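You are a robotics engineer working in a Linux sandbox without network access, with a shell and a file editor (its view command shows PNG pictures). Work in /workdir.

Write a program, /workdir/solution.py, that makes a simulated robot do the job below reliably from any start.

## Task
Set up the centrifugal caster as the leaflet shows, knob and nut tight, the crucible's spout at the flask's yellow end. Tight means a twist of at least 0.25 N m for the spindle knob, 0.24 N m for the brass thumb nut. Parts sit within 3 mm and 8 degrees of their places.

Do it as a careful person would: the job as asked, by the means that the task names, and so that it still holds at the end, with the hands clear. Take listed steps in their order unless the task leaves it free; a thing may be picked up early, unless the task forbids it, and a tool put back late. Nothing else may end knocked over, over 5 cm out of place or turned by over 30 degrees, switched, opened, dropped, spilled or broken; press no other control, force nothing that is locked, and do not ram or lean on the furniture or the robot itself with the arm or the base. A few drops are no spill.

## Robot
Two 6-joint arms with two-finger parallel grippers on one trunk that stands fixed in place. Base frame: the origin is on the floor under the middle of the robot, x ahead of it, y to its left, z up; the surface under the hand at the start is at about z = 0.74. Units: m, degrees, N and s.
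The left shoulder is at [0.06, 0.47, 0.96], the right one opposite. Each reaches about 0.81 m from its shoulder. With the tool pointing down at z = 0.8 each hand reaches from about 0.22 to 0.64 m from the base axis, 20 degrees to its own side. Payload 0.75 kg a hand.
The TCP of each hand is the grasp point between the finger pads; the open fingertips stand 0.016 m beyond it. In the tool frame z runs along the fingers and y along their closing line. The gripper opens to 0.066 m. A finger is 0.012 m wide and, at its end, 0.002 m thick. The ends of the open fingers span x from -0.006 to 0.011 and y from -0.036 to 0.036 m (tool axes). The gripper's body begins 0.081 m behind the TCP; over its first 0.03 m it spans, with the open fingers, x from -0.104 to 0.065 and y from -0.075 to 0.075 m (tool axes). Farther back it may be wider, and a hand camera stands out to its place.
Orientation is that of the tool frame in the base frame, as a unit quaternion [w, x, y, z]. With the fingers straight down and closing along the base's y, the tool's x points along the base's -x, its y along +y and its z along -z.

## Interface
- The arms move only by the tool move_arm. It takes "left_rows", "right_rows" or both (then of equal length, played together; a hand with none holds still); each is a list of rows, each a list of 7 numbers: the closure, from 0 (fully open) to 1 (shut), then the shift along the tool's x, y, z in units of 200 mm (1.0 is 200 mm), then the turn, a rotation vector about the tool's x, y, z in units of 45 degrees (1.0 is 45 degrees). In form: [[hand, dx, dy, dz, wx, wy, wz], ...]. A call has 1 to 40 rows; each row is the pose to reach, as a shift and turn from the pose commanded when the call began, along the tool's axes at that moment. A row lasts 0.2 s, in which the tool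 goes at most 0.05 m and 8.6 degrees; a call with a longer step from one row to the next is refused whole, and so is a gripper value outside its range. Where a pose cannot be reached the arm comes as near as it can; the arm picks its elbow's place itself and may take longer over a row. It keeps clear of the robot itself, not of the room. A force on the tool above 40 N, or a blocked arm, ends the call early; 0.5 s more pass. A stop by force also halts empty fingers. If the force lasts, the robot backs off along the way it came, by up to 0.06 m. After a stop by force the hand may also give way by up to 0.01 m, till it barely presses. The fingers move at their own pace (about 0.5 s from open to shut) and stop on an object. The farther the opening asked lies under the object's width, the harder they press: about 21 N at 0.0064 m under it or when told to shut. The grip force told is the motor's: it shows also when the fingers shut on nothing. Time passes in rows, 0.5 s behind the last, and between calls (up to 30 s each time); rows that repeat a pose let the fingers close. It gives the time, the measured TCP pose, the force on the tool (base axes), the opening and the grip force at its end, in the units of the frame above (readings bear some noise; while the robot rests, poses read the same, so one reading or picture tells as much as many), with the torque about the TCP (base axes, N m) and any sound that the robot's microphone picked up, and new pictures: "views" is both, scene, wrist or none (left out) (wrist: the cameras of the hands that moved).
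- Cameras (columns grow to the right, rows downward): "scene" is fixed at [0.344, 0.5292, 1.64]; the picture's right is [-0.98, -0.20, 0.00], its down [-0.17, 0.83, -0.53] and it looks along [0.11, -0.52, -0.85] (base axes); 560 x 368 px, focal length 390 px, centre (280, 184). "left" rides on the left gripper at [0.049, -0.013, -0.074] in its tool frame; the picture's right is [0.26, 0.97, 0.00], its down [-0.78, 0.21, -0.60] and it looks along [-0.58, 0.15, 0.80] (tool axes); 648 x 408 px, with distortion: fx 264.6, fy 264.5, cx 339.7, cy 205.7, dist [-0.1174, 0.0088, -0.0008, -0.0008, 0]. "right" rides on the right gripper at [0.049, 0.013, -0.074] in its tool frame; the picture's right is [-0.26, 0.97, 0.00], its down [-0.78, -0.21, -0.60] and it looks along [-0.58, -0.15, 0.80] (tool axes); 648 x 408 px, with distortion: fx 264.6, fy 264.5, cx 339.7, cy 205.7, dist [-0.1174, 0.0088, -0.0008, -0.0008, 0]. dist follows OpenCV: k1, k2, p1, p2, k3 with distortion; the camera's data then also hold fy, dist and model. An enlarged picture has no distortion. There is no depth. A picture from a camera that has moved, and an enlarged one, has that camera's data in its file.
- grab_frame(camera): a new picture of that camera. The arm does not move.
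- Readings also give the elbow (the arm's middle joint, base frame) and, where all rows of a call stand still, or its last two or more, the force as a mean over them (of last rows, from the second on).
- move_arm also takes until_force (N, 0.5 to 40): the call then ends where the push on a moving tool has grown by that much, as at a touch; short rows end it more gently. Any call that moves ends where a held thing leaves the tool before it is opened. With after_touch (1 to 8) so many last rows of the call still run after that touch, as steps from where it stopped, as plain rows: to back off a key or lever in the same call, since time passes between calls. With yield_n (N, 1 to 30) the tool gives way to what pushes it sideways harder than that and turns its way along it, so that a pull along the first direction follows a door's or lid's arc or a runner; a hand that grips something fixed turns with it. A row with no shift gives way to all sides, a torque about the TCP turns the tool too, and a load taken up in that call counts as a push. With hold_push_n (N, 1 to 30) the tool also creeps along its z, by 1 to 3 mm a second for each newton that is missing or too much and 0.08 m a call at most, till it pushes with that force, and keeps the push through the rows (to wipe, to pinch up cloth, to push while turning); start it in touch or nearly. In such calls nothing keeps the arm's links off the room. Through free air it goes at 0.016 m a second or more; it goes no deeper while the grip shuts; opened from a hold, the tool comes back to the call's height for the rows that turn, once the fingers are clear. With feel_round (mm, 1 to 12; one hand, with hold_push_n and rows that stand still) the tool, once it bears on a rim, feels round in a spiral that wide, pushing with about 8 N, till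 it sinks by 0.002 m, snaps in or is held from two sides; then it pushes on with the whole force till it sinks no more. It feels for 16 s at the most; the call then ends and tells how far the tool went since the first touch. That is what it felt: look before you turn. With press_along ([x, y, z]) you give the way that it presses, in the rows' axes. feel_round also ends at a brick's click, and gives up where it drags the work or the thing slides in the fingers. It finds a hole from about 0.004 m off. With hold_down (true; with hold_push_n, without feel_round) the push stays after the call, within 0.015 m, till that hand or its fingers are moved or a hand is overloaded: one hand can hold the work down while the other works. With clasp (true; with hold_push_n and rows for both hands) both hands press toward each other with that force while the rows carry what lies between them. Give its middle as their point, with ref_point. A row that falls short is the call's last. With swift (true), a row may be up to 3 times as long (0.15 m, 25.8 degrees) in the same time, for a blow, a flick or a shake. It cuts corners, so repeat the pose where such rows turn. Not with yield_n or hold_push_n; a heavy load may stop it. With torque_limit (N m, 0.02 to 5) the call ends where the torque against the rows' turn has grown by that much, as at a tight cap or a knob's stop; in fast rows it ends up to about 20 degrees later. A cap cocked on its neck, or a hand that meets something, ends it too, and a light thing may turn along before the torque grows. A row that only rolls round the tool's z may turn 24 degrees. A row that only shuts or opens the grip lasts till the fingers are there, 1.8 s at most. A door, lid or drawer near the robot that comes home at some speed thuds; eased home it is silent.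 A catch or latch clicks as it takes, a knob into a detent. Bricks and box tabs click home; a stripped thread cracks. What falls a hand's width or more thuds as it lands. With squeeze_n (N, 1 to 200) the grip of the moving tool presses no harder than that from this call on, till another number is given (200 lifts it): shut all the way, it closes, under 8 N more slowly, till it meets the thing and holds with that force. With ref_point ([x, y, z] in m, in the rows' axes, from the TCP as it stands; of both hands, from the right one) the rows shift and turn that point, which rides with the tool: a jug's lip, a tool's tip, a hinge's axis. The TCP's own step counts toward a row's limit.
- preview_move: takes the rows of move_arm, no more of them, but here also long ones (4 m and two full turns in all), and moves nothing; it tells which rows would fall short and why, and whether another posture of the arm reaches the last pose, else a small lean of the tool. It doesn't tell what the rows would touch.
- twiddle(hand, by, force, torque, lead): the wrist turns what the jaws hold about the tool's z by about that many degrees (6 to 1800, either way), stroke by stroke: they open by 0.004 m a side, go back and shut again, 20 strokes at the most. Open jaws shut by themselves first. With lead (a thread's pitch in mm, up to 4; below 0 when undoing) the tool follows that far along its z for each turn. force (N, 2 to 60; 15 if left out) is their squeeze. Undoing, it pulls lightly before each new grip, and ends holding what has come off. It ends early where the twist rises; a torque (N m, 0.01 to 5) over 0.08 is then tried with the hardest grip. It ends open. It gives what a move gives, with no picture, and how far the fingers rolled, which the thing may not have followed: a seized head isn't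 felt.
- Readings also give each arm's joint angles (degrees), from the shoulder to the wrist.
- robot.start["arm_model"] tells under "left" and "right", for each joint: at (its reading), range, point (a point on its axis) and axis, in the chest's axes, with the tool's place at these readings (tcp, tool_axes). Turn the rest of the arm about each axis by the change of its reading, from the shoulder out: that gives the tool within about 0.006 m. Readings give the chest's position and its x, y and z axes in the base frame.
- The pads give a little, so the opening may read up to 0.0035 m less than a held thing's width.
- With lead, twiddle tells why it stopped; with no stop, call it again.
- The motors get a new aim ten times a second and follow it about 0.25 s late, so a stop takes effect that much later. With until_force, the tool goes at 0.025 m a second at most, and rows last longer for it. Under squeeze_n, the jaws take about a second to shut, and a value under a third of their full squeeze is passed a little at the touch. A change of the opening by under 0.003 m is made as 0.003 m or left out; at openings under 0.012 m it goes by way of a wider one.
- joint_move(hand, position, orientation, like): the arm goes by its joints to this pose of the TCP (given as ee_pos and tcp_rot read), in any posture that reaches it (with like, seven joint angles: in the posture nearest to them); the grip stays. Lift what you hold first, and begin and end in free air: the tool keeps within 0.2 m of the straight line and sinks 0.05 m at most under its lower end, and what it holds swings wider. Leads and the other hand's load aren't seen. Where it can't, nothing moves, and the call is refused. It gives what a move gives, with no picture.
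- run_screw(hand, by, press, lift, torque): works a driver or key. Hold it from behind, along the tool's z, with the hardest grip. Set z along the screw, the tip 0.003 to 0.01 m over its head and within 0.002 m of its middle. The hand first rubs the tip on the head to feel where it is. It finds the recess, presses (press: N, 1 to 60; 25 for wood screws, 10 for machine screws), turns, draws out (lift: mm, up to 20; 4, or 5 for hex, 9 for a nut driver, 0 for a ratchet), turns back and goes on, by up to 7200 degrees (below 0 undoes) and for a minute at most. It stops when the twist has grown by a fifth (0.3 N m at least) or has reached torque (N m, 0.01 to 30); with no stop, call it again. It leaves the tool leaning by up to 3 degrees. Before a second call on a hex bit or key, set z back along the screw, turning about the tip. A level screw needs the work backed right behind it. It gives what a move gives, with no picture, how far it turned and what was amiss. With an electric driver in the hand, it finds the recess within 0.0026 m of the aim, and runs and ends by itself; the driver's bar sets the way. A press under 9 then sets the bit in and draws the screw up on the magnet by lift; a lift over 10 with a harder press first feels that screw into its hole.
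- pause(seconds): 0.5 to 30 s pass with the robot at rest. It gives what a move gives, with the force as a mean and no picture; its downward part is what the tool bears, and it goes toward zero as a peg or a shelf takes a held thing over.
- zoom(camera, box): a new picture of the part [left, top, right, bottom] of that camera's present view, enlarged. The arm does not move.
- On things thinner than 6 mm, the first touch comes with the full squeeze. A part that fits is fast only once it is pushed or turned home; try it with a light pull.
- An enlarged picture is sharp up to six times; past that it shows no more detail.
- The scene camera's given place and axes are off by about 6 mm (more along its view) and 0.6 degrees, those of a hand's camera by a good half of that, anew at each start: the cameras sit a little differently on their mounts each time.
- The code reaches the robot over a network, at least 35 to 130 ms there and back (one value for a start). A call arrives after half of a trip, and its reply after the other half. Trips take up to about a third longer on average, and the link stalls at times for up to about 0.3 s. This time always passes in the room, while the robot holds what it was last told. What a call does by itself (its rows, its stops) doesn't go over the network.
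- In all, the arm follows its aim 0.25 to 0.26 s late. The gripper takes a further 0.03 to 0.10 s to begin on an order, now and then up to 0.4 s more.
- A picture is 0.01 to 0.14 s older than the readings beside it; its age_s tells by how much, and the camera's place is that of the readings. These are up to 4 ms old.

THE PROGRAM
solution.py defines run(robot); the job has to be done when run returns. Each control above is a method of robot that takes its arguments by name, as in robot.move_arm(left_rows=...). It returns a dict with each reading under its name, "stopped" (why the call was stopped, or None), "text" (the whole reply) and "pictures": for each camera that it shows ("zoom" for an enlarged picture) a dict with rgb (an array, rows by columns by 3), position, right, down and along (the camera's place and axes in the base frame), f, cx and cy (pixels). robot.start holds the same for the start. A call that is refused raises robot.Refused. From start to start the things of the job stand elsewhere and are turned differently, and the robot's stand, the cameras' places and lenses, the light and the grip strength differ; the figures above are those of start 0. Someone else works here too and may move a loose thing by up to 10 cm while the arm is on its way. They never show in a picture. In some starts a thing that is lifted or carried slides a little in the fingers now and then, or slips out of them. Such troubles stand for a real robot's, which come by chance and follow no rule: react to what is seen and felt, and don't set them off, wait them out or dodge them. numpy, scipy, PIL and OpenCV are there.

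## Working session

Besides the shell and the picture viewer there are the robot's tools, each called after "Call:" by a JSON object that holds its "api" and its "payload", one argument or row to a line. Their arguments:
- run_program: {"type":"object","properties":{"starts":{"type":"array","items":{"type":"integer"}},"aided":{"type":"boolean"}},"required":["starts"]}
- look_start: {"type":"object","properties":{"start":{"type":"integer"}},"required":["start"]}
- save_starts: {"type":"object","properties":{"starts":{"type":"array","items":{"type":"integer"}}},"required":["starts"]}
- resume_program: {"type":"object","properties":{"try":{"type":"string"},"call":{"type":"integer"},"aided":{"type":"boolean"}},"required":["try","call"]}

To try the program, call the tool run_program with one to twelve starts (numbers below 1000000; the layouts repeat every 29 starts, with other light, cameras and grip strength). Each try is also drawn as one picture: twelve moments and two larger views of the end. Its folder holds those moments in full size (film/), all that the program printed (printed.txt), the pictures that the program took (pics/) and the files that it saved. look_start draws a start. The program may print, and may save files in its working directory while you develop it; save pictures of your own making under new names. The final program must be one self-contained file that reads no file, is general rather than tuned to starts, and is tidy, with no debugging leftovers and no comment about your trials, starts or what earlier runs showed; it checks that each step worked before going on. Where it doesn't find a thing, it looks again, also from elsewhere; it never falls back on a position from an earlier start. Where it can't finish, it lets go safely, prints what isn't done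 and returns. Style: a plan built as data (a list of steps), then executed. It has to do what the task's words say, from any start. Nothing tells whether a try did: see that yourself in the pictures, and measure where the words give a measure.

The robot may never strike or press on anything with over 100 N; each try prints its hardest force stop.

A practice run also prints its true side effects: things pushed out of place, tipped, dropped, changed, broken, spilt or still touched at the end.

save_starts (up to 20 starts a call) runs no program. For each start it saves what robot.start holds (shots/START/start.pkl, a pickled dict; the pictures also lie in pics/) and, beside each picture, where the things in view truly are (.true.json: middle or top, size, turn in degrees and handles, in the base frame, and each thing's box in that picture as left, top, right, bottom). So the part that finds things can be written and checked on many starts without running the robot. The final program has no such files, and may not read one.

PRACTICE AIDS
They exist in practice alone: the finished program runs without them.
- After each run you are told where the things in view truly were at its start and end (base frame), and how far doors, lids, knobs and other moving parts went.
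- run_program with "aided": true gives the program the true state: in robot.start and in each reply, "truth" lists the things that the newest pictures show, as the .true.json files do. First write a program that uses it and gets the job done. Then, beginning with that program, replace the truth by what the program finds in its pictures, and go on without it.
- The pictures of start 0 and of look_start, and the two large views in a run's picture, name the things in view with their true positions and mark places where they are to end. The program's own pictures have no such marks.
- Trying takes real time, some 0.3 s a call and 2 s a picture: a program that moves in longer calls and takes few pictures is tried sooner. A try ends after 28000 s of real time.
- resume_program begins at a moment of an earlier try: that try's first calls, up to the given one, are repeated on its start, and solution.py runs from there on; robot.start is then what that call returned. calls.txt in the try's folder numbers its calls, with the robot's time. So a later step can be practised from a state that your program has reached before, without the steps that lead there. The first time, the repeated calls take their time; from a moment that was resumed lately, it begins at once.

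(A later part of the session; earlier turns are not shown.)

Call:
{"api": "run_program", "payload": {
  "starts": [94,95,96,98,99,100,101,102,103,104,105,107],
  "aided": true
}}

```text
start 94: the program ran to its end; ended at 1260 s after 734 calls; force stops 0; side effects: none; picture: runs/042_start94/film.png
truly, at the start (base frame, m): caster arm middle [0.305, 0.093, 0.773], turned -89.0 degrees; spindle collar middle [0.363, 0.173, 0.745], turned -86.0 degrees; large counterweight middle [0.561, 0.409, 0.746], turned 46.0 degrees; large counterweight middle [0.589, 0.289, 0.746], turned 45.0 degrees; small counterweight middle [0.394, 0.264, 0.746], turned -91.0 degrees; crucible carriage middle [0.332, -0.126, 0.748], turned 156.0 degrees; crucible middle [0.315, -0.283, 0.758], turned 144.0 degrees; flask cradle middle [0.392, -0.035, 0.752], turned -87.0 degrees; plaster flask middle [0.613, -0.131, 0.771], turned -62.0 degrees; spindle knob middle [0.472, 0.38, 0.75], turned 97.0 degrees; brass thumb nut middle [0.314, 0.369, 0.747], turned -114.0 degrees; flask rest middle [0.613, -0.13, 0.746], turned -62.0 degrees; pink wax ring middle [0.35, -0.365, 0.765], turned 0.0 degrees; pink wax ring middle [0.4, -0.365, 0.765], turned 0.0 degrees; pink wax ring middle [0.45, -0.365, 0.765], turned 0.0 degrees; green wax ring middle [0.5, -0.365, 0.764], turned 0.0 degrees
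truly, at the end (base frame, m): caster arm middle [0.505, 0.089, 0.835], turned -90.0 degrees; spindle collar middle [0.505, 0.105, 0.819], turned -60.0 degrees; large counterweight middle [0.505, 0.225, 0.832], turned 15.0 degrees; large counterweight middle [0.506, 0.224, 0.82], turned 91.0 degrees; small counterweight middle [0.505, 0.225, 0.844], turned -63.0 degrees; crucible carriage middle [0.506, 0.036, 0.822], turned 90.0 degrees; crucible middle [0.507, 0.028, 0.84], turned -90.0 degrees; flask cradle middle [0.506, -0.037, 0.826], turned -90.0 degrees; plaster flask middle [0.506, -0.037, 0.848], turned 180.0 degrees; spindle knob middle [0.505, 0.105, 0.834], turned 52.0 degrees; brass thumb nut middle [0.505, 0.225, 0.857], turned 175.0 degrees; green wax ring middle [0.35, -0.415, 0.764], turned 0.0 degrees; pink wax ring middle [0.35, -0.465, 0.765], turned 0.0 degrees; pink wax ring middle [0.35, -0.365, 0.765], turned 0.0 degrees; blue wax ring middle [0.4, -0.415, 0.764], turned 0.0 degrees; green wax ring middle [0.4, -0.465, 0.764], turned 0.0 degrees
[266] fit large weight: the left hand was held up
steps 17/17 calls 734 pics 206 t=1260 real 2216 cpu 74

start 95: the program ran to its end; ended at 1189 s after 709 calls; force stops 0; side effects: none; picture: runs/042_start95/film.png
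truly, at the start (base frame, m): caster arm middle [0.337, 0.009, 0.773], turned -86.0 degrees; spindle collar middle [0.486, 0.295, 0.745], turned 77.0 degrees; large counterweight middle [0.493, 0.191, 0.746], turned -59.0 degrees; large counterweight middle [0.643, 0.179, 0.746], turned 0.0 degrees; small counterweight middle [0.502, -0.086, 0.746], turned 168.0 degrees; crucible carriage middle [0.31, -0.267, 0.748], turned -41.0 degrees; crucible middle [0.413, -0.336, 0.758], turned 20.0 degrees; flask cradle middle [0.49, -0.21, 0.752], turned -2.0 degrees; plaster flask middle [0.594, -0.258, 0.771], turned -96.0 degrees; spindle knob middle [0.412, 0.229, 0.75], turned -96.0 degrees; brass thumb nut middle [0.311, 0.248, 0.747], turned 70.0 degrees; pink wax ring middle [0.35, -0.415, 0.765], turned 0.0 degrees; pink wax ring middle [0.4, -0.415, 0.765], turned 0.0 degrees; pink wax ring middle [0.45, -0.415, 0.765], turned 0.0 degrees
truly, at the end (base frame, m): caster arm middle [0.505, 0.039, 0.835], turned -90.0 degrees; spindle collar middle [0.505, 0.056, 0.819], turned 105.0 degrees; large counterweight middle [0.506, 0.175, 0.82], turned -24.0 degrees; crucible carriage middle [0.505, -0.014, 0.822], turned 90.0 degrees; crucible middle [0.507, -0.019, 0.84], turned -90.0 degrees; flask cradle middle [0.505, -0.088, 0.826], turned 90.0 degrees; plaster flask middle [0.505, -0.085, 0.848], turned 180.0 degrees; spindle knob middle [0.505, 0.055, 0.834], turned 144.0 degrees; brass thumb nut middle [0.505, 0.175, 0.857], turned 3.0 degrees; pink wax ring middle [0.35, -0.415, 0.765], turned 0.0 degrees; green wax ring middle [0.35, -0.465, 0.764], turned 0.0 degrees; pink wax ring middle [0.4, -0.415, 0.765], turned 0.0 degrees; pink wax ring middle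 [0.35, -0.515, 0.765], turned 0.0 degrees; blue wax ring middle [0.4, -0.465, 0.764], turned 0.0 degrees; green wax ring middle [0.4, -0.515, 0.764], turned 0.0 degrees; pink wax ring middle [0.45, -0.415, 0.765], turned 0.0 degrees
[89] make room for arm: the small weight is not where it was
steps 17/17 calls 709 pics 225 t=1188 real 2047 cpu 88

start 96: the program ran to its end; ended at 1401 s after 876 calls; force stops 0; side effects: none; picture: runs/042_start96/film.png
truly, at the start (base frame, m): caster arm middle [0.385, -0.09, 0.773], turned -91.0 degrees; spindle collar middle [0.442, 0.2, 0.745], turned 88.0 degrees; large counterweight middle [0.334, 0.13, 0.746], turned -3.0 degrees; large counterweight middle [0.517, 0.161, 0.746], turned 109.0 degrees; small counterweight middle [0.657, 0.131, 0.746], turned -144.0 degrees; crucible carriage middle [0.673, -0.117, 0.748], turned 134.0 degrees; crucible middle [0.485, -0.287, 0.758], turned 111.0 degrees; flask cradle middle [0.375, -0.339, 0.752], turned -66.0 degrees; plaster flask middle [0.613, -0.287, 0.771], turned -56.0 degrees; spindle knob middle [0.488, 0.285, 0.75], turned -10.0 degrees; brass thumb nut middle [0.402, 0.251, 0.747], turned -104.0 degrees
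truly, at the end (base frame, m): caster arm middle [0.555, -0.011, 0.835], turned -90.0 degrees; spindle collar middle [0.555, 0.005, 0.819], turned 152.0 degrees; large counterweight middle [0.555, 0.125, 0.832], turned 61.0 degrees; large counterweight middle [0.555, 0.125, 0.82], turned 89.0 degrees; small counterweight middle [0.555, 0.125, 0.844], turned -61.0 degrees; crucible carriage middle [0.556, -0.063, 0.822], turned 90.0 degrees; crucible middle [0.555, -0.071, 0.84], turned -90.0 degrees; flask cradle middle [0.556, -0.136, 0.826], turned 90.0 degrees; plaster flask middle [0.556, -0.136, 0.848], turned 180.0 degrees; spindle knob middle [0.555, 0.005, 0.834], turned 13.0 degrees; brass thumb nut middle [0.555, 0.125, 0.857], turned -67.0 degrees; pink wax ring middle [0.4, -0.465, 0.765], turned 0.0 degrees; green wax ring middle [0.4, -0.515, 0.764], turned 0.0 degrees; pink wax ring middle [0.45, -0.465, 0.765], turned 0.0 degrees; pink wax ring middle [0.4, -0.565, 0.765], turned 0.0 degrees; blue wax ring middle [0.45, -0.515, 0.764], turned 0.0 degrees
steps 17/17 calls 876 pics 243 t=1401 real 2501 cpu 88

start 98: the program ran to its end; ended at 1501 s after 941 calls; force stops 0; side effects: none; picture: runs/042_start98/film.png
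truly, at the start (base frame, m): caster arm middle [0.527, 0.126, 0.773], turned 179.0 degrees; spindle collar middle [0.347, 0.023, 0.745], turned 157.0 degrees; large counterweight middle [0.592, 0.217, 0.746], turned -108.0 degrees; large counterweight middle [0.578, 0.302, 0.746], turned -26.0 degrees; small counterweight middle [0.359, 0.235, 0.746], turned -93.0 degrees; crucible carriage middle [0.42, -0.065, 0.748], turned -12.0 degrees; crucible middle [0.359, -0.34, 0.758], turned 147.0 degrees; flask cradle middle [0.383, -0.197, 0.752], turned 162.0 degrees; plaster flask middle [0.47, -0.243, 0.771], turned -78.0 degrees; spindle knob middle [0.438, 0.32, 0.75], turned 84.0 degrees; brass thumb nut middle [0.46, 0.252, 0.747], turned 143.0 degrees; flask rest middle [0.47, -0.242, 0.746], turned -78.0 degrees
truly, at the end (base frame, m): caster arm middle [0.555, -0.011, 0.835], turned -90.0 degrees; spindle collar middle [0.556, 0.005, 0.819], turned 92.0 degrees; large counterweight middle [0.555, 0.125, 0.82], turned -90.0 degrees; large counterweight middle [0.555, 0.125, 0.832], turned -44.0 degrees; small counterweight middle [0.555, 0.126, 0.844], turned 180.0 degrees; crucible carriage middle [0.556, -0.063, 0.822], turned -90.0 degrees; crucible middle [0.557, -0.071, 0.84], turned -90.0 degrees; flask cradle middle [0.556, -0.136, 0.826], turned -89.0 degrees; plaster flask middle [0.556, -0.135, 0.848], turned -179.0 degrees; spindle knob middle [0.555, 0.005, 0.834], turned -88.0 degrees; brass thumb nut middle [0.555, 0.125, 0.857], turned 13.0 degrees; pink wax ring middle [0.4, -0.465, 0.765], turned 0.0 degrees; green wax ring middle [0.4, -0.515, 0.764], turned 0.0 degrees; pink wax ring middle [0.45, -0.465, 0.765], turned 0.0 degrees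; pink wax ring middle [0.4, -0.565, 0.765], turned 0.0 degrees; blue wax ring middle [0.45, -0.515, 0.764], turned 0.0 degrees
[813] fit cradle: the right arm stopped: stopped in row 6 (right hand): the held thing left the tool; the co
steps 17/17 calls 941 pics 252 t=1501 real 2583 cpu 82

start 99: the program ran to its end; ended at 1242 s after 757 calls; force stops 0; side effects: none; picture: runs/042_start99/film.png
truly, at the start (base frame, m): caster arm middle [0.28, 0.078, 0.773], turned -92.0 degrees; spindle collar middle [0.383, 0.184, 0.745], turned -31.0 degrees; large counterweight middle [0.369, 0.303, 0.746], turned -43.0 degrees; large counterweight middle [0.567, 0.249, 0.746], turned 110.0 degrees; small counterweight middle [0.6, 0.16, 0.746], turned 140.0 degrees; crucible carriage middle [0.559, -0.095, 0.748], turned -94.0 degrees; crucible middle [0.342, -0.152, 0.758], turned -128.0 degrees; flask cradle middle [0.479, -0.308, 0.752], turned -176.0 degrees; plaster flask middle [0.442, -0.158, 0.771], turned -94.0 degrees; spindle knob middle [0.496, 0.333, 0.75], turned -168.0 degrees; brass thumb nut middle [0.286, 0.292, 0.747], turned -150.0 degrees; flask rest middle [0.442, -0.157, 0.746], turned -94.0 degrees; pink wax ring middle [0.35, -0.415, 0.765], turned 0.0 degrees; pink wax ring middle [0.4, -0.415, 0.765], turned 0.0 degrees; pink wax ring middle [0.45, -0.415, 0.765], turned 0.0 degrees; green wax ring middle [0.5, -0.415, 0.764], turned 0.0 degrees
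truly, at the end (base frame, m): caster arm middle [0.506, 0.039, 0.835], turned -90.0 degrees; spindle collar middle [0.505, 0.055, 0.819], turned 28.0 degrees; large counterweight middle [0.506, 0.175, 0.832], turned -47.0 degrees; large counterweight middle [0.506, 0.174, 0.82], turned 165.0 degrees; small counterweight middle [0.506, 0.174, 0.844], turned 119.0 degrees; crucible carriage middle [0.505, -0.014, 0.822], turned -90.0 degrees; crucible middle [0.506, -0.022, 0.84], turned -90.0 degrees; flask cradle middle [0.506, -0.087, 0.826], turned 90.0 degrees; plaster flask middle [0.506, -0.086, 0.848], turned 180.0 degrees; spindle knob middle [0.505, 0.055, 0.834], turned 54.0 degrees; brass thumb nut middle [0.505, 0.175, 0.857], turned 175.0 degrees; pink wax ring middle [0.35, -0.415, 0.765], turned 0.0 degrees; green wax ring middle [0.35, -0.465, 0.764], turned 0.0 degrees; pink wax ring middle [0.35, -0.515, 0.765], turned 0.0 degrees; pink wax ring middle [0.4, -0.415, 0.765], turned 0.0 degrees; blue wax ring middle [0.4, -0.465, 0.764], turned 0.0 degrees
steps 17/17 calls 757 pics 211 t=1242 real 2182 cpu 71

start 100: the program ran to its end; ended at 1306 s after 784 calls; force stops 0; side effects: none; picture: runs/042_start100/film.png
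truly, at the start (base frame, m): caster arm middle [0.328, 0.098, 0.773], turned 88.0 degrees; spindle collar middle [0.613, 0.086, 0.745], turned 174.0 degrees; large counterweight middle [0.456, 0.256, 0.746], turned -30.0 degrees; large counterweight middle [0.544, 0.26, 0.746], turned 35.0 degrees; small counterweight middle [0.637, 0.252, 0.746], turned -66.0 degrees; crucible carriage middle [0.511, -0.089, 0.748], turned -103.0 degrees; crucible middle [0.311, -0.162, 0.758], turned 74.0 degrees; flask cradle middle [0.643, -0.137, 0.752], turned 145.0 degrees; plaster flask middle [0.47, -0.245, 0.771], turned -110.0 degrees; spindle knob middle [0.422, 0.359, 0.75], turned -73.0 degrees; brass thumb nut middle [0.35, 0.341, 0.747], turned -49.0 degrees; flask rest middle [0.47, -0.245, 0.746], turned -110.0 degrees; pink wax ring middle [0.35, -0.415, 0.765], turned 0.0 degrees; pink wax ring middle [0.4, -0.415, 0.765], turned 0.0 degrees; green wax ring middle [0.35, -0.465, 0.764], turned 0.0 degrees; blue wax ring middle [0.4, -0.465, 0.764], turned 0.0 degrees
truly, at the end (base frame, m): caster arm middle [0.505, 0.039, 0.835], turned -90.0 degrees; spindle collar middle [0.506, 0.055, 0.819], turned -96.0 degrees; large counterweight middle [0.506, 0.175, 0.832], turned -32.0 degrees; large counterweight middle [0.506, 0.175, 0.82], turned 68.0 degrees; small counterweight middle [0.506, 0.174, 0.844], turned -84.0 degrees; crucible carriage middle [0.506, -0.014, 0.822], turned -90.0 degrees; crucible middle [0.506, -0.021, 0.84], turned -90.0 degrees; flask cradle middle [0.506, -0.087, 0.826], turned 90.0 degrees; plaster flask middle [0.506, -0.086, 0.848], turned -180.0 degrees; spindle knob middle [0.505, 0.055, 0.834], turned 172.0 degrees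; brass thumb nut middle [0.506, 0.175, 0.857], turned -98.0 degrees; green wax ring middle [0.35, -0.465, 0.764], turned 0.0 degrees; pink wax ring middle [0.35, -0.415, 0.765], turned 0.0 degrees; pink wax ring middle [0.35, -0.515, 0.765], turned 0.0 degrees; pink wax ring middle [0.4, -0.415, 0.765], turned 0.0 degrees; blue wax ring middle [0.4, -0.465, 0.764], turned 0.0 degrees
steps 17/17 calls 784 pics 214 t=1306 real 2212 cpu 71

start 101: the program ran to its end; ended at 1260 s after 762 calls; force stops 0; side effects: none; picture: runs/042_start101/film.png
truly, at the start (base frame, m): caster arm middle [0.319, -0.023, 0.773], turned -82.0 degrees; spindle collar middle [0.402, 0.056, 0.745], turned 51.0 degrees; large counterweight middle [0.621, 0.143, 0.746], turned -156.0 degrees; large counterweight middle [0.512, -0.196, 0.746], turned 143.0 degrees; small counterweight middle [0.408, -0.137, 0.746], turned -44.0 degrees; crucible carriage middle [0.689, -0.296, 0.748], turned 127.0 degrees; crucible middle [0.375, -0.356, 0.758], turned 179.0 degrees; flask cradle middle [0.616, -0.193, 0.752], turned 88.0 degrees; plaster flask middle [0.525, -0.331, 0.771], turned -90.0 degrees; spindle knob middle [0.461, 0.158, 0.75], turned -12.0 degrees; brass thumb nut middle [0.432, 0.253, 0.747], turned -112.0 degrees; flask rest middle [0.525, -0.33, 0.746], turned -90.0 degrees; pink wax ring middle [0.35, -0.515, 0.765], turned 0.0 degrees; pink wax ring middle [0.4, -0.515, 0.765], turned 0.0 degrees; pink wax ring middle [0.45, -0.515, 0.765], turned 0.0 degrees; green wax ring middle [0.5, -0.515, 0.764], turned 0.0 degrees
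truly, at the end (base frame, m): caster arm middle [0.505, -0.061, 0.835], turned -90.0 degrees; spindle collar middle [0.505, -0.045, 0.819], turned 44.0 degrees; large counterweight middle [0.506, 0.075, 0.82], turned 179.0 degrees; large counterweight middle [0.507, 0.075, 0.832], turned -169.0 degrees; small counterweight middle [0.507, 0.075, 0.844], turned -1.0 degrees; crucible carriage middle [0.506, -0.113, 0.822], turned 90.0 degrees; crucible middle [0.505, -0.122, 0.84], turned -90.0 degrees; flask cradle middle [0.505, -0.187, 0.826], turned 92.0 degrees; plaster flask middle [0.505, -0.186, 0.848], turned -178.0 degrees; spindle knob middle [0.505, -0.045, 0.834], turned 0.0 degrees; brass thumb nut middle [0.506, 0.075, 0.857], turned 142.0 degrees; pink wax ring middle [0.35, -0.515, 0.765], turned 0.0 degrees; pink wax ring middle [0.4, -0.515, 0.765], turned 0.0 degrees; green wax ring middle [0.35, -0.565, 0.764], turned 0.0 degrees; blue wax ring middle [0.4, -0.565, 0.764], turned 0.0 degrees; pink wax ring middle [0.45, -0.515, 0.765], turned 0.0 degrees
steps 17/17 calls 762 pics 212 t=1260 real 2213 cpu 82

start 102: the program ran to its end; ended at 2747 s after 1684 calls; force stops 0; side effects: none; picture: runs/042_start102/film.png
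truly, at the start (base frame, m): caster arm middle [0.3, -0.114, 0.773], turned -98.0 degrees; spindle collar middle [0.359, 0.239, 0.745], turned -127.0 degrees; large counterweight middle [0.469, 0.104, 0.746], turned -41.0 degrees; large counterweight middle [0.603, 0.182, 0.746], turned -165.0 degrees; small counterweight middle [0.583, 0.081, 0.746], turned -139.0 degrees; crucible carriage middle [0.378, -0.364, 0.748], turned 87.0 degrees; crucible middle [0.46, -0.33, 0.758], turned 137.0 degrees; flask cradle middle [0.307, -0.438, 0.752], turned 94.0 degrees; plaster flask middle [0.588, -0.29, 0.771], turned -114.0 degrees; spindle knob middle [0.366, 0.164, 0.75], turned -161.0 degrees; brass thumb nut middle [0.273, 0.287, 0.747], turned -60.0 degrees
truly, at the end (base frame, m): caster arm middle [0.505, -0.061, 0.835], turned -90.0 degrees; spindle collar middle [0.506, -0.046, 0.819], turned 118.0 degrees; large counterweight middle [0.505, 0.074, 0.82], turned -30.0 degrees; large counterweight middle [0.505, 0.074, 0.832], turned 180.0 degrees; small counterweight middle [0.505, 0.074, 0.844], turned 149.0 degrees; crucible carriage middle [0.506, -0.113, 0.822], turned 90.0 degrees; crucible middle [0.412, -0.374, 0.759], turned 86.0 degrees; flask cradle middle [0.506, -0.187, 0.826], turned 90.0 degrees; plaster flask middle [0.588, -0.29, 0.771], turned -114.0 degrees; spindle knob middle [0.505, -0.045, 0.834], turned -139.0 degrees; brass thumb nut middle [0.504, 0.075, 0.857], turned -4.0 degrees; pink wax ring middle [0.35, -0.515, 0.765], turned 0.0 degrees; pink wax ring middle [0.4, -0.515, 0.765], turned 0.0 degrees; green wax ring middle [0.35, -0.565, 0.764], turned 0.0 degrees; blue wax ring middle [0.4, -0.565, 0.764], turned 0.0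 degrees; pink wax ring middle [0.45, -0.515, 0.765], turned 0.0 degrees
[57] make room for arm: the large weight is not where it was
[760] fit crucible: the right arm stopped: stopped in row 8 (right hand): the held thing left the tool; the co
[860] fit crucible: no crucible is to be seen
[964] fit crucible: no crucible is to be seen
[1067] fit crucible: no crucible is to be seen
[1168] fit crucible: no crucible is to be seen
[1273] fit crucible: no crucible is to be seen
[1375] fit crucible: no crucible is to be seen
[1477] fit crucible: no crucible is to be seen
[1579] fit crucible: no crucible is to be seen
[1682] fit crucible: no crucible is to be seen
steps 15/17 calls 1684 pics 723 t=2747 real 4225 cpu 300

start 103: the program ran to its end; ended at 1288 s after 775 calls; force stops 0; side effects: none; picture: runs/042_start103/film.png
truly, at the start (base frame, m): caster arm middle [0.29, -0.199, 0.773], turned 105.0 degrees; spindle collar middle [0.531, 0.119, 0.745], turned -87.0 degrees; large counterweight middle [0.316, 0.074, 0.746], turned -69.0 degrees; large counterweight middle [0.471, 0.045, 0.746], turned -53.0 degrees; small counterweight middle [0.587, -0.056, 0.746], turned 130.0 degrees; crucible carriage middle [0.255, -0.436, 0.748], turned -4.0 degrees; crucible middle [0.381, -0.468, 0.758], turned 6.0 degrees; flask cradle middle [0.475, -0.282, 0.752], turned -7.0 degrees; plaster flask middle [0.518, -0.384, 0.771], turned -93.0 degrees; spindle knob middle [0.328, 0.163, 0.75], turned -147.0 degrees; brass thumb nut middle [0.241, 0.168, 0.747], turned -4.0 degrees; flask rest middle [0.518, -0.383, 0.746], turned -93.0 degrees; leaflet middle [0.732, -0.147, 0.873], turned -89.0 degrees
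truly, at the end (base frame, m): caster arm middle [0.455, -0.111, 0.835], turned -90.0 degrees; spindle collar middle [0.456, -0.095, 0.819], turned -47.0 degrees; large counterweight middle [0.455, 0.025, 0.832], turned -28.0 degrees; large counterweight middle [0.454, 0.024, 0.82], turned -58.0 degrees; small counterweight middle [0.455, 0.025, 0.844], turned 122.0 degrees; crucible carriage middle [0.456, -0.164, 0.822], turned 90.0 degrees; crucible middle [0.454, -0.171, 0.84], turned -89.0 degrees; flask cradle middle [0.456, -0.237, 0.826], turned 91.0 degrees; plaster flask middle [0.456, -0.237, 0.848], turned -179.0 degrees; spindle knob middle [0.455, -0.095, 0.834], turned -160.0 degrees; brass thumb nut middle [0.454, 0.025, 0.857], turned 35.0 degrees; pink wax ring middle [0.3, -0.565, 0.765], turned 0.0 degrees; pink wax ring middle [0.35, -0.565, 0.765], turned 0.0 degrees; pink wax ring middle [0.4, -0.565, 0.765], turned 0.0 degrees; green wax ring middle [0.3, -0.615, 0.764], turned 0.0 degrees; blue wax ring middle [0.35, -0.615, 0.764], turned 0.0 degrees
[137] fit collar: the collar is not where it was
steps 17/17 calls 775 pics 221 t=1288 real 2276 cpu 75

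start 104: the program ran to its end; ended at 1405 s after 867 calls; force stops 0; side effects: none; picture: runs/042_start104/film.png
truly, at the start (base frame, m): caster arm middle [0.379, 0.044, 0.773], turned 97.0 degrees; spindle collar middle [0.643, 0.117, 0.745], turned -166.0 degrees; large counterweight middle [0.503, 0.187, 0.746], turned -50.0 degrees; large counterweight middle [0.382, 0.267, 0.746], turned -87.0 degrees; small counterweight middle [0.626, 0.243, 0.746], turned 32.0 degrees; crucible carriage middle [0.357, -0.324, 0.748], turned -177.0 degrees; crucible middle [0.368, -0.228, 0.758], turned 25.0 degrees; flask cradle middle [0.558, -0.096, 0.752], turned 136.0 degrees; plaster flask middle [0.552, -0.248, 0.771], turned -79.0 degrees; spindle knob middle [0.461, 0.272, 0.75], turned -92.0 degrees; brass thumb nut middle [0.369, 0.366, 0.747], turned 148.0 degrees; flask rest middle [0.552, -0.248, 0.746], turned -79.0 degrees; pink wax ring middle [0.4, -0.415, 0.765], turned 0.0 degrees; pink wax ring middle [0.45, -0.415, 0.765], turned 0.0 degrees; pink wax ring middle [0.5, -0.415, 0.765], turned 0.0 degrees; green wax ring middle [0.4, -0.465, 0.764], turned 0.0 degrees
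truly, at the end (base frame, m): caster arm middle [0.555, 0.039, 0.835], turned -90.0 degrees; large counterweight middle [0.557, 0.174, 0.82], turned -82.0 degrees; large counterweight middle [0.557, 0.174, 0.832], turned -146.0 degrees; small counterweight middle [0.557, 0.175, 0.844], turned 75.0 degrees; crucible carriage middle [0.556, -0.013, 0.822], turned -90.0 degrees; crucible middle [0.556, -0.021, 0.84], turned -88.0 degrees; flask cradle middle [0.556, -0.088, 0.826], turned -91.0 degrees; plaster flask middle [0.556, -0.087, 0.848], turned 179.0 degrees; spindle knob middle [0.555, 0.055, 0.834], turned 136.0 degrees; brass thumb nut middle [0.556, 0.175, 0.857], turned 22.0 degrees; green wax ring middle [0.4, -0.465, 0.764], turned 0.0 degrees; pink wax ring middle [0.4, -0.415, 0.765], turned 0.0 degrees; pink wax ring middle [0.4, -0.515, 0.765], turned 0.0 degrees; blue wax ring middle [0.45, -0.465, 0.764], turned 0.0 degrees; pink wax ring middle [0.45, -0.415, 0.765], turned 0.0 degrees; green wax ring middle [0.45, -0.515, 0.764], turned 0.0 degrees
steps 17/17 calls 867 pics 252 t=1404 real 2479 cpu 84

start 105: the program ran to its end; ended at 1270 s after 740 calls; force stops 0; side effects: none; picture: runs/042_start105/film.png
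truly, at the start (base frame, m): caster arm middle [0.393, -0.146, 0.773], turned 8.0 degrees; spindle collar middle [0.435, 0.144, 0.745], turned 172.0 degrees; large counterweight middle [0.344, 0.125, 0.746], turned 15.0 degrees; large counterweight middle [0.279, -0.015, 0.746], turned -146.0 degrees; small counterweight middle [0.461, 0.203, 0.746], turned -5.0 degrees; crucible carriage middle [0.476, -0.38, 0.748], turned 155.0 degrees; crucible middle [0.37, -0.281, 0.758], turned -134.0 degrees; flask cradle middle [0.285, -0.319, 0.752], turned 77.0 degrees; plaster flask middle [0.519, -0.273, 0.771], turned -94.0 degrees; spindle knob middle [0.374, 0.282, 0.75], turned 77.0 degrees; brass thumb nut middle [0.26, 0.225, 0.747], turned -46.0 degrees; flask rest middle [0.52, -0.272, 0.746], turned -94.0 degrees; pink wax ring middle [0.3, -0.465, 0.765], turned 0.0 degrees; pink wax ring middle [0.35, -0.465, 0.765], turned 0.0 degrees; pink wax ring middle [0.4, -0.465, 0.765], turned 0.0 degrees; green wax ring middle [0.45, -0.465, 0.764], turned 0.0 degrees
truly, at the end (base frame, m): caster arm middle [0.455, -0.011, 0.835], turned -90.0 degrees; spindle collar middle [0.454, 0.005, 0.819], turned 177.0 degrees; large counterweight middle [0.455, 0.125, 0.82], turned 29.0 degrees; large counterweight middle [0.456, 0.125, 0.832], turned -119.0 degrees; small counterweight middle [0.455, 0.124, 0.844], turned 8.0 degrees; crucible carriage middle [0.456, -0.062, 0.822], turned -90.0 degrees; crucible middle [0.457, -0.07, 0.84], turned -89.0 degrees; flask cradle middle [0.456, -0.136, 0.826], turned 91.0 degrees; plaster flask middle [0.456, -0.136, 0.848], turned -179.0 degrees; spindle knob middle [0.455, 0.005, 0.834], turned 109.0 degrees;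 brass thumb nut middle [0.455, 0.125, 0.857], turned -95.0 degrees; pink wax ring middle [0.3, -0.465, 0.765], turned 0.0 degrees; pink wax ring middle [0.35, -0.465, 0.765], turned 0.0 degrees; green wax ring middle [0.3, -0.515, 0.764], turned 0.0 degrees; blue wax ring middle [0.35, -0.515, 0.764], turned 0.0 degrees; pink wax ring middle [0.4, -0.465, 0.765], turned 0.0 degrees
[648] fit carriage: the carriage is not where it was
steps 17/17 calls 740 pics 210 t=1270 real 2240 cpu 81

start 107: the program ran to its end; ended at 1331 s after 824 calls; force stops 0; side effects: none; picture: runs/042_start107/film.png
truly, at the start (base frame, m): caster arm middle [0.345, 0.015, 0.773], turned -83.0 degrees; spindle collar middle [0.354, 0.286, 0.745], turned -103.0 degrees; large counterweight middle [0.438, 0.119, 0.746], turned 96.0 degrees; large counterweight middle [0.598, 0.269, 0.746], turned -101.0 degrees; small counterweight middle [0.542, 0.184, 0.746], turned 98.0 degrees; crucible carriage middle [0.592, -0.127, 0.748], turned 101.0 degrees; crucible middle [0.466, -0.232, 0.758], turned -146.0 degrees; flask cradle middle [0.477, -0.103, 0.752], turned -56.0 degrees; plaster flask middle [0.653, -0.266, 0.771], turned -114.0 degrees; spindle knob middle [0.492, 0.354, 0.75], turned 13.0 degrees; brass thumb nut middle [0.414, 0.322, 0.747], turned -29.0 degrees; pink wax ring middle [0.4, -0.415, 0.765], turned 0.0 degrees; pink wax ring middle [0.45, -0.415, 0.765], turned 0.0 degrees; pink wax ring middle [0.5, -0.415, 0.765], turned 0.0 degrees; green wax ring middle [0.4, -0.465, 0.764], turned 0.0 degrees; green wax ring middle [0.55, -0.415, 0.764], turned 0.0 degrees
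truly, at the end (base frame, m): caster arm middle [0.556, 0.039, 0.835], turned -90.0 degrees; spindle collar middle [0.556, 0.055, 0.819], turned 162.0 degrees; large counterweight middle [0.556, 0.174, 0.832], turned 95.0 degrees; large counterweight middle [0.556, 0.174, 0.82], turned -83.0 degrees; small counterweight middle [0.556, 0.174, 0.844], turned 136.0 degrees; crucible carriage middle [0.556, -0.013, 0.822], turned 90.0 degrees; crucible middle [0.557, -0.021, 0.84], turned -88.0 degrees; flask cradle middle [0.557, -0.087, 0.826], turned 89.0 degrees; plaster flask middle [0.557, -0.086, 0.848], turned 179.0 degrees; spindle knob middle [0.555, 0.055, 0.834], turned -129.0 degrees; brass thumb nut middle [0.555, 0.175, 0.857], turned -141.0 degrees; green wax ring middle [0.4, -0.465, 0.764], turned 0.0 degrees; pink wax ring middle [0.4, -0.415, 0.765], turned 0.0 degrees; pink wax ring middle [0.4, -0.515, 0.765], turned 0.0 degrees; blue wax ring middle [0.45, -0.465, 0.764], turned 0.0 degrees; pink wax ring middle [0.45, -0.415, 0.765], turned 0.0 degrees
[52] make room for arm: the small weight is not where it was
steps 17/17 calls 824 pics 235 t=1330 real 2365 cpu 90
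```

```bash
cd /workdir; ls; ls src dev bak; wc -l src/*.py; cat dev/mk.sh; cat dev/full.py
```

```text
bak
dev
pics
runs
shots
solution.py
src
start0
bak:
src_01
src_02
src_03
src_04
src_05
src_06
src_07
src_08
src_09
src_10

dev:
a.png
b.png
bases.pkl
bases2.pkl
cal.py
cmp.py
conf1.pkl
conf2.pkl
core0.py
dims.json
dims.py
drop.py
e1.py
e10.py
e11.py
e12.py
e13.py
e2.py
e3.pkl
e3.py
e30.py
e31.py
e36.py
e37.py
e38.py
e39.py
e4.py
e40.py
e5.py
e6.py
e7.py
e8.py
e9.py
ed.py
full.py
jt.py
l.sh
leaf.pkl
lg.sh
lib.py
m0.png
m1.png
m2.png
mk.sh
mont.py
mounts12.pkl
moved.py
o1.txt
o2.txt
rec.py
replay.py
rp.py
rubs.py
show.py
shows.py
sim.py
sum.sh
t1.py
t10.py
t11.py
t12.py
t13.py
t14.py
t15.py
t16.py
t16_0.pkl
t16_1.pkl
t17.py
t2.py
t20.py
t21.py
t22.py
t23.py
t24.py
t25.py
t26.py
t3.py
t30.py
t31.py
t32.py
t33.py
t34.py
t35.py
t36.py
t4.py
t40.py
t41.py
t42.py
t43.py
t44.py
t5.py
t50.py
t51.py
t52.py
t53.py
t54.py
t55.py
t56.py
t57.py
t58.py
t59.py
t6.py
t60.py
t61.py
t62.py
t63.py
t64.py
t65.py
t66.py
t67.py
t68.py
t69.py
t7.py
t70.py
t71.py
t72.py
t73.py
t74.py
t8.py
t9.py
tr.py
x.py
x_fric.py
x_sq.py

src:
a_geom.py
b_shape.py
c_parts.py
d_fit.py
e_hand.py
f_find.py
g_place.py
h_grasp.py
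i_skills.py
j_plan.py
    94 src/a_geom.py
   127 src/b_shape.py
   122 src/c_parts.py
   175 src/d_fit.py
   369 src/e_hand.py
   154 src/f_find.py
   319 src/g_place.py
   229 src/h_grasp.py
   379 src/i_skills.py
   225 src/j_plan.py
  2193 total
#!/bin/bash
cd /workdir
if [ -z "$1" ]; then cat src/*.py > solution.py; else cat src/*.py dev/rec.py "$@" > solution.py; fi
python3 -c "exec(open('solution.py').read())"
@_wrap(Fitter,'inspect')
def _(old,P,h,part,seat,*a):
    old(P,h,part,seat,*a); m=between(seat.T,part.T); print(f'  INSPECT {part.name} miss {f1(m[:3],1e3)}{f1(m[3:],1/DEG)} sup {part.support:.2f} true {R.tr(part.name)}')
@_wrap(Fitter,'swing')
def _(old,P,h,part,g,a,b):
    t=old(P,h,part,g,a,b); print(f'  {R.n} swing {(b-a)/DEG:.0f} M {t} gap {h.gap*1e3:.1f}'); return t
@_wrap(Fitter,'grab')
def _(old,P,part,m):
    G=m.grasp.G; s=f"TAKE {part.name} {m.hand.side[0]} cost {m.cost:.1f} w{m.grasp.width*1e3:.0f} lean {np.arcsin(-G[2,0])/DEG:.0f} cant {np.arcsin(G[2,1])/DEG:.0f} slant {m.grasp.slant} at {f1(part.T[:3,3],1e3)} to {f1(m.goal[:3,3],1e3)}"
    print(s); return old(P,part,m)
@_wrap(Job,'recover')
def _(old,P):
    keep(P,'RECOVER'); return old(P)
for _n in ('locate','find','make_room_for','fit','square','tighten'):
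    @_wrap(Job,_n)
    def _(old,P,task):
        try: return old(P,task)
        except (Trouble,R.Refused) as e:
            print(f'[{R.n}] {task.action} {task.part}: {str(e)[:90]}',file=R.out); R.troubles+=1
            if R.troubles>MAXTROUBLE: raise RuntimeError('too many troubles')
            raise
MAXTROUBLE=14; RESUME=None; LAST=99
def main(R):
    R.troubles=0; t0=time.time()
    if RESUME: P=restore(*RESUME[:2])
    else: P=Job(R); P.k=0
    if RESUME and len(RESUME)>2: P.recover()
    while P.k<min(LAST,len(PLAN)):
        task=PLAN[P.k]
        if not P.carry_out(task): break
        P.k+=1; keep(P,f'DONE {task.action} {task.part}')
    P.withdraw(); print(f'steps {P.k}/{len(PLAN)} calls {R.n} pics {R.npic} t={R.time:.0f} real {time.time()-t0:.0f} cpu {time.process_time():.0f}',file=R.out)
```

```bash
cd /workdir; cat src/j_plan.py
```

```text
# ------------------------------------------------------------------ the plan

# seat: the part's place on the base or the arm; thread: how far over it the part is left, to be screwed down;
# entries: how far over that it meets a pin or a rim; loose: no pin centres it; aside: from how far to the side
# it comes, where it would hide its seat; swing: how far it may be turned above its last pin. In mm, degrees, N m.
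Task = namedtuple("Task", "action part on seat entries loose aside swing thread twist",
                  defaults=[None, None, (), False, 0, 0, 0, 0])
PLAN = [
    Task("locate", "base"),
    Task("find", "parts"),
    Task("make room for", "arm"),
    Task("fit", "arm", "base", (0, 0, 62), entries=[38, 35, 9], aside=70, swing=24),
    Task("fit", "collar", "base", (0, 0, 74), entries=[26]),
    Task("square", "arm", "base", (0, 0, 62)),
    Task("fit", "knob", "base", (0, 0, 84), entries=[7], thread=9),
    Task("tighten", "knob", "base", (0, 0, 84), entries=[16], twist=0.25),
    Task("fit", "large weight", "arm", (-120, 0, 12), entries=[52.5]),
    Task("fit", "large weight", "arm", (-120, 0, 24), entries=[40.5]),
    Task("fit", "small weight", "arm", (-120, 0, 36), entries=[28.5]),
    Task("fit", "nut", "arm", (-120, 0, 48), entries=[9.5], thread=7),
    Task("tighten", "nut", "arm", (-120, 0, 48), entries=[16.5], twist=0.24),
    Task("fit", "cradle", "arm", (142, 0, 12), entries=[7]),
    Task("fit", "carriage", "arm", (68, 0, 12), entries=[7]),
    Task("fit", "crucible", "arm", (68, 0, 20), entries=[8], loose=True),
    Task("fit", "flask", "arm", (142, 0, 21), entries=[45, 32], loose=True),
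]
FITS = [task for task in PLAN if task.action == "fit"]
ATTEMPTS = 10


class Job(Fitter):
    def seat_of(self, task):
        return Seat(self.base if task.on == "base" else self.rotor, pose((task.seat + UP * task.thread) * MM),
                    np.array(task.entries) * MM, task.loose, task.aside * MM, task.swing * DEG)

    def part_for(self, task):
        """A loose part of the kind that the step needs. What has gone missing is searched for first."""
        seat = self.seat_of(task)
        self.search_lost()
        for part in [part for part in self.lost if part.name == task.part]:
            self.search_seat(part, seat)
        parts = [part for part in self.loose if part.name == task.part]
        if not parts:
            raise Trouble(f"no {task.part} is to be seen")
        return min(parts, key=lambda part: norm((part.T - seat.T)[:3, 3]))

    def search_lost(self):
        for part in list(self.lost):
            if not self.survey([part.name], part.T[:3, 3]):
                self.lost.remove(part)

    def ready_move(self, part, seat):
        """The move that takes the part to its seat, after laying it down elsewhere if that helps."""
        goal, lift = seat.T, seat.entries[0] + 0.03
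        ideal = best_move(self, part, None, goal, lift)
        for tolerance in (3, 5, 7, np.inf, np.inf) if ideal.hand else ():
            self.draw_out(part)
            direct = best_move(self, part, part.T, goal, lift)
            if direct.cost < ideal.cost + tolerance or direct.hand and seat.catches(part.T):
                return direct
            detour = stopover(self, part, pickups(self, part), ideal)
            if not detour.hand and direct.cost > ideal.cost + 7:
                detour = stopover(self, part, pickups(self, part, 400), ideal)
                detour = detour if detour.hand else self.cleared_stopover(part, ideal)
            if direct.hand and not detour.hand:
                return direct
            detour = detour if detour.hand else stopover(self, part, pickups(self, part), toward=ideal.hand)
            if detour.hand:
                self.shift(part, detour)
        raise Trouble(f"no grasp takes the {part.name} to its place")

    def draw_out(self, part):
        """Slide a part that cannot be picked up to a better place."""
        move = NO_MOVE if part.T[2, 3] > BENCH + 0.03 or pickups(self, part, 1) else slide_for(self, part)
        if move.hand:
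            self.slide(part, move)

    def cleared_stopover(self, part, then):
        """A stopover that is made free by laying the parts there aside."""
        others = [other for other in self.loose if other is not part and other.name not in ("arm", "flask")]
        firsts = pickups(self, part, 400)
        with self.imagine(without=others):
            wanted = stopover(self, part, firsts, then)
        if not wanted.hand:
            return wanted
        kept_free = Body(part.name, wanted.goal)
        for other in others:
            if part.shape.distance(apply(inv(wanted.goal) @ other.T, other.shape.skin)) < 0.025:
                firsts = pickups(self, other)
                self.obstacles.append(kept_free)
                aside = stopover(self, other, firsts)
                self.obstacles.pop()
                if aside.hand:
                    self.shift(other, aside)
        return stopover(self, part, pickups(self, part, 400), then)

    def put_on(self, part, seat):
        """Take a part to its seat and see that it sits there."""
        move = self.ready_move(part, seat)
        hand, seat = move.hand, seat._replace(place=inv(seat.anchor.T) @ move.goal)
        self.grab(part, move)
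        try:
            self.mount(hand, seat)
        except Trouble as trouble:
            fell_on = part.held and not hand.holds() and norm(seat.miss(hand)[:2]) < 0.01
            if not (fell_on or part.held and seat.catches(hand.T @ part.T) and not seat.loose):
                raise
            print(f"fit the {part.name}: {trouble}")
            self.let_go(hand)
            self.recover()
        self.inspect(hand, part, seat, seat.bears(part.T) and not seat.loose)
        if not seat.bears(part.T):
            raise Trouble(f"the {part.name} does not sit right")

    def attach(self, part):
        """Count a part as one with the arm from now on."""
        self.loose = [other for other in self.loose if other is not part]
        if self.rotor:
            self.rotor.shape = self.rotor.shape.joined(part.shape, inv(self.rotor.T) @ part.T)
        else:
            self.rotor = part

    @contextmanager
    def imagine(self, tasks=(), without=()):
        """For a while, think of these steps, from the first on, as done and of these parts as gone."""
        loose, rotor = self.loose, self.rotor
        self.loose = [part for part in loose if part not in without]
        for task in tasks:
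            self.attach(Body(task.part, self.seat_of(task).T))
        yield
        self.loose, self.rotor = loose, rotor

    # -------------------------------------------------------------- the steps

    def locate(self, _):
        self.base = None
        for hand in self.hands:
            hand.jump(joints_for(hand.shoulder, hand.home))
        self.find_base()

    def find(self, _):
        wanted = Counter(task.part for task in FITS) - Counter(part.name for part in self.loose)
        missing = self.survey(sorted(wanted.elements(), key=lambda name: -KINDS[name].patch[4]))
        if missing:
            raise Trouble("not to be seen: " + ", ".join(missing))
        self.find_leaflet()

    def make_room_for(self, _):
        """Move away the parts that would be hard to get at once the arm is on."""
        self.search_lost()
        arm = [part for part in self.loose if part.name == "arm"]
        for part in [part for part in self.loose if part not in arm]:
            number = max(k for k, task in enumerate(FITS) if task.part == part.name)
            with self.imagine(FITS[:number], arm):
                later = best_move(self, part, part.T, None)
            if later.cost < 1 and not later.grasp.slant:
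                continue
            self.draw_out(part)
            firsts = pickups(self, part)
            if firsts and (later.cost > firsts[0].cost + 1 or later.grasp.slant):
                with self.imagine(FITS[:number]):
                    detour = stopover(self, part, firsts, best_move(self, part, None, self.seat_of(FITS[number]).T))
                if detour.hand:
                    self.shift(part, detour)

    def fit(self, task):
        seat, part = self.seat_of(task), self.part_for(task)
        if not seat.bears(part.T):
            self.put_on(part, seat)
        if not task.thread:
            self.attach(part)

    def square(self, task):
        self.nudge_arm(self.seat_of(task).T)

    def tighten(self, task):
        part = self.part_for(task)
        self.screw(part, self.seat_of(task), task.twist)
        self.attach(part)

    # -------------------------------------------------------------- when a step goes wrong

    def recover(self):
        """Get the hands free of whatever they touch, and lay down what they hold."""
        for hand in self.hands:
            if hand.held and not hand.holds():
                self.miss(hand.held, hand)
            if not hand.held:
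                hand.grip(min(WIDEST, hand.gap + 0.012))
            if hand.T[2, 3] < 1.0 and not (self.base and self.passes(hand, hand.T, 0.019)):
                hand.rise(0.06, 0.01)
            hand.renew_aim()
            if hand.held:
                self.put_aside(hand)

    def carry_out(self, task):
        """Do a step, trying again where it goes wrong. Gives whether it is done."""
        for attempt in range(ATTEMPTS):
            try:
                if attempt:
                    self.recover()
                getattr(self, task.action.replace(" ", "_"))(task)
                return True
            except (Trouble, self.robot.Refused) as trouble:
                print(f"{task.action} the {task.part}: {trouble}")
        return False

    def withdraw(self):
        for attempt in range(5):
            with suppress(Trouble, self.robot.Refused):
                for hand in self.hands:
                    if hand.held and attempt > 2:
                        self.lower_anywhere(hand)
                self.recover()
                for hand in self.hands:
                    self.travel(hand, hand.home)
                return


def run(robot):
    job = Job(robot)
    left = list(dropwhile(job.carry_out, PLAN))
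    job.withdraw()
    print("Not done: " + "; ".join(f"{task.action} the {task.part}" for task in left) if left
          else "The caster is set up.")
```

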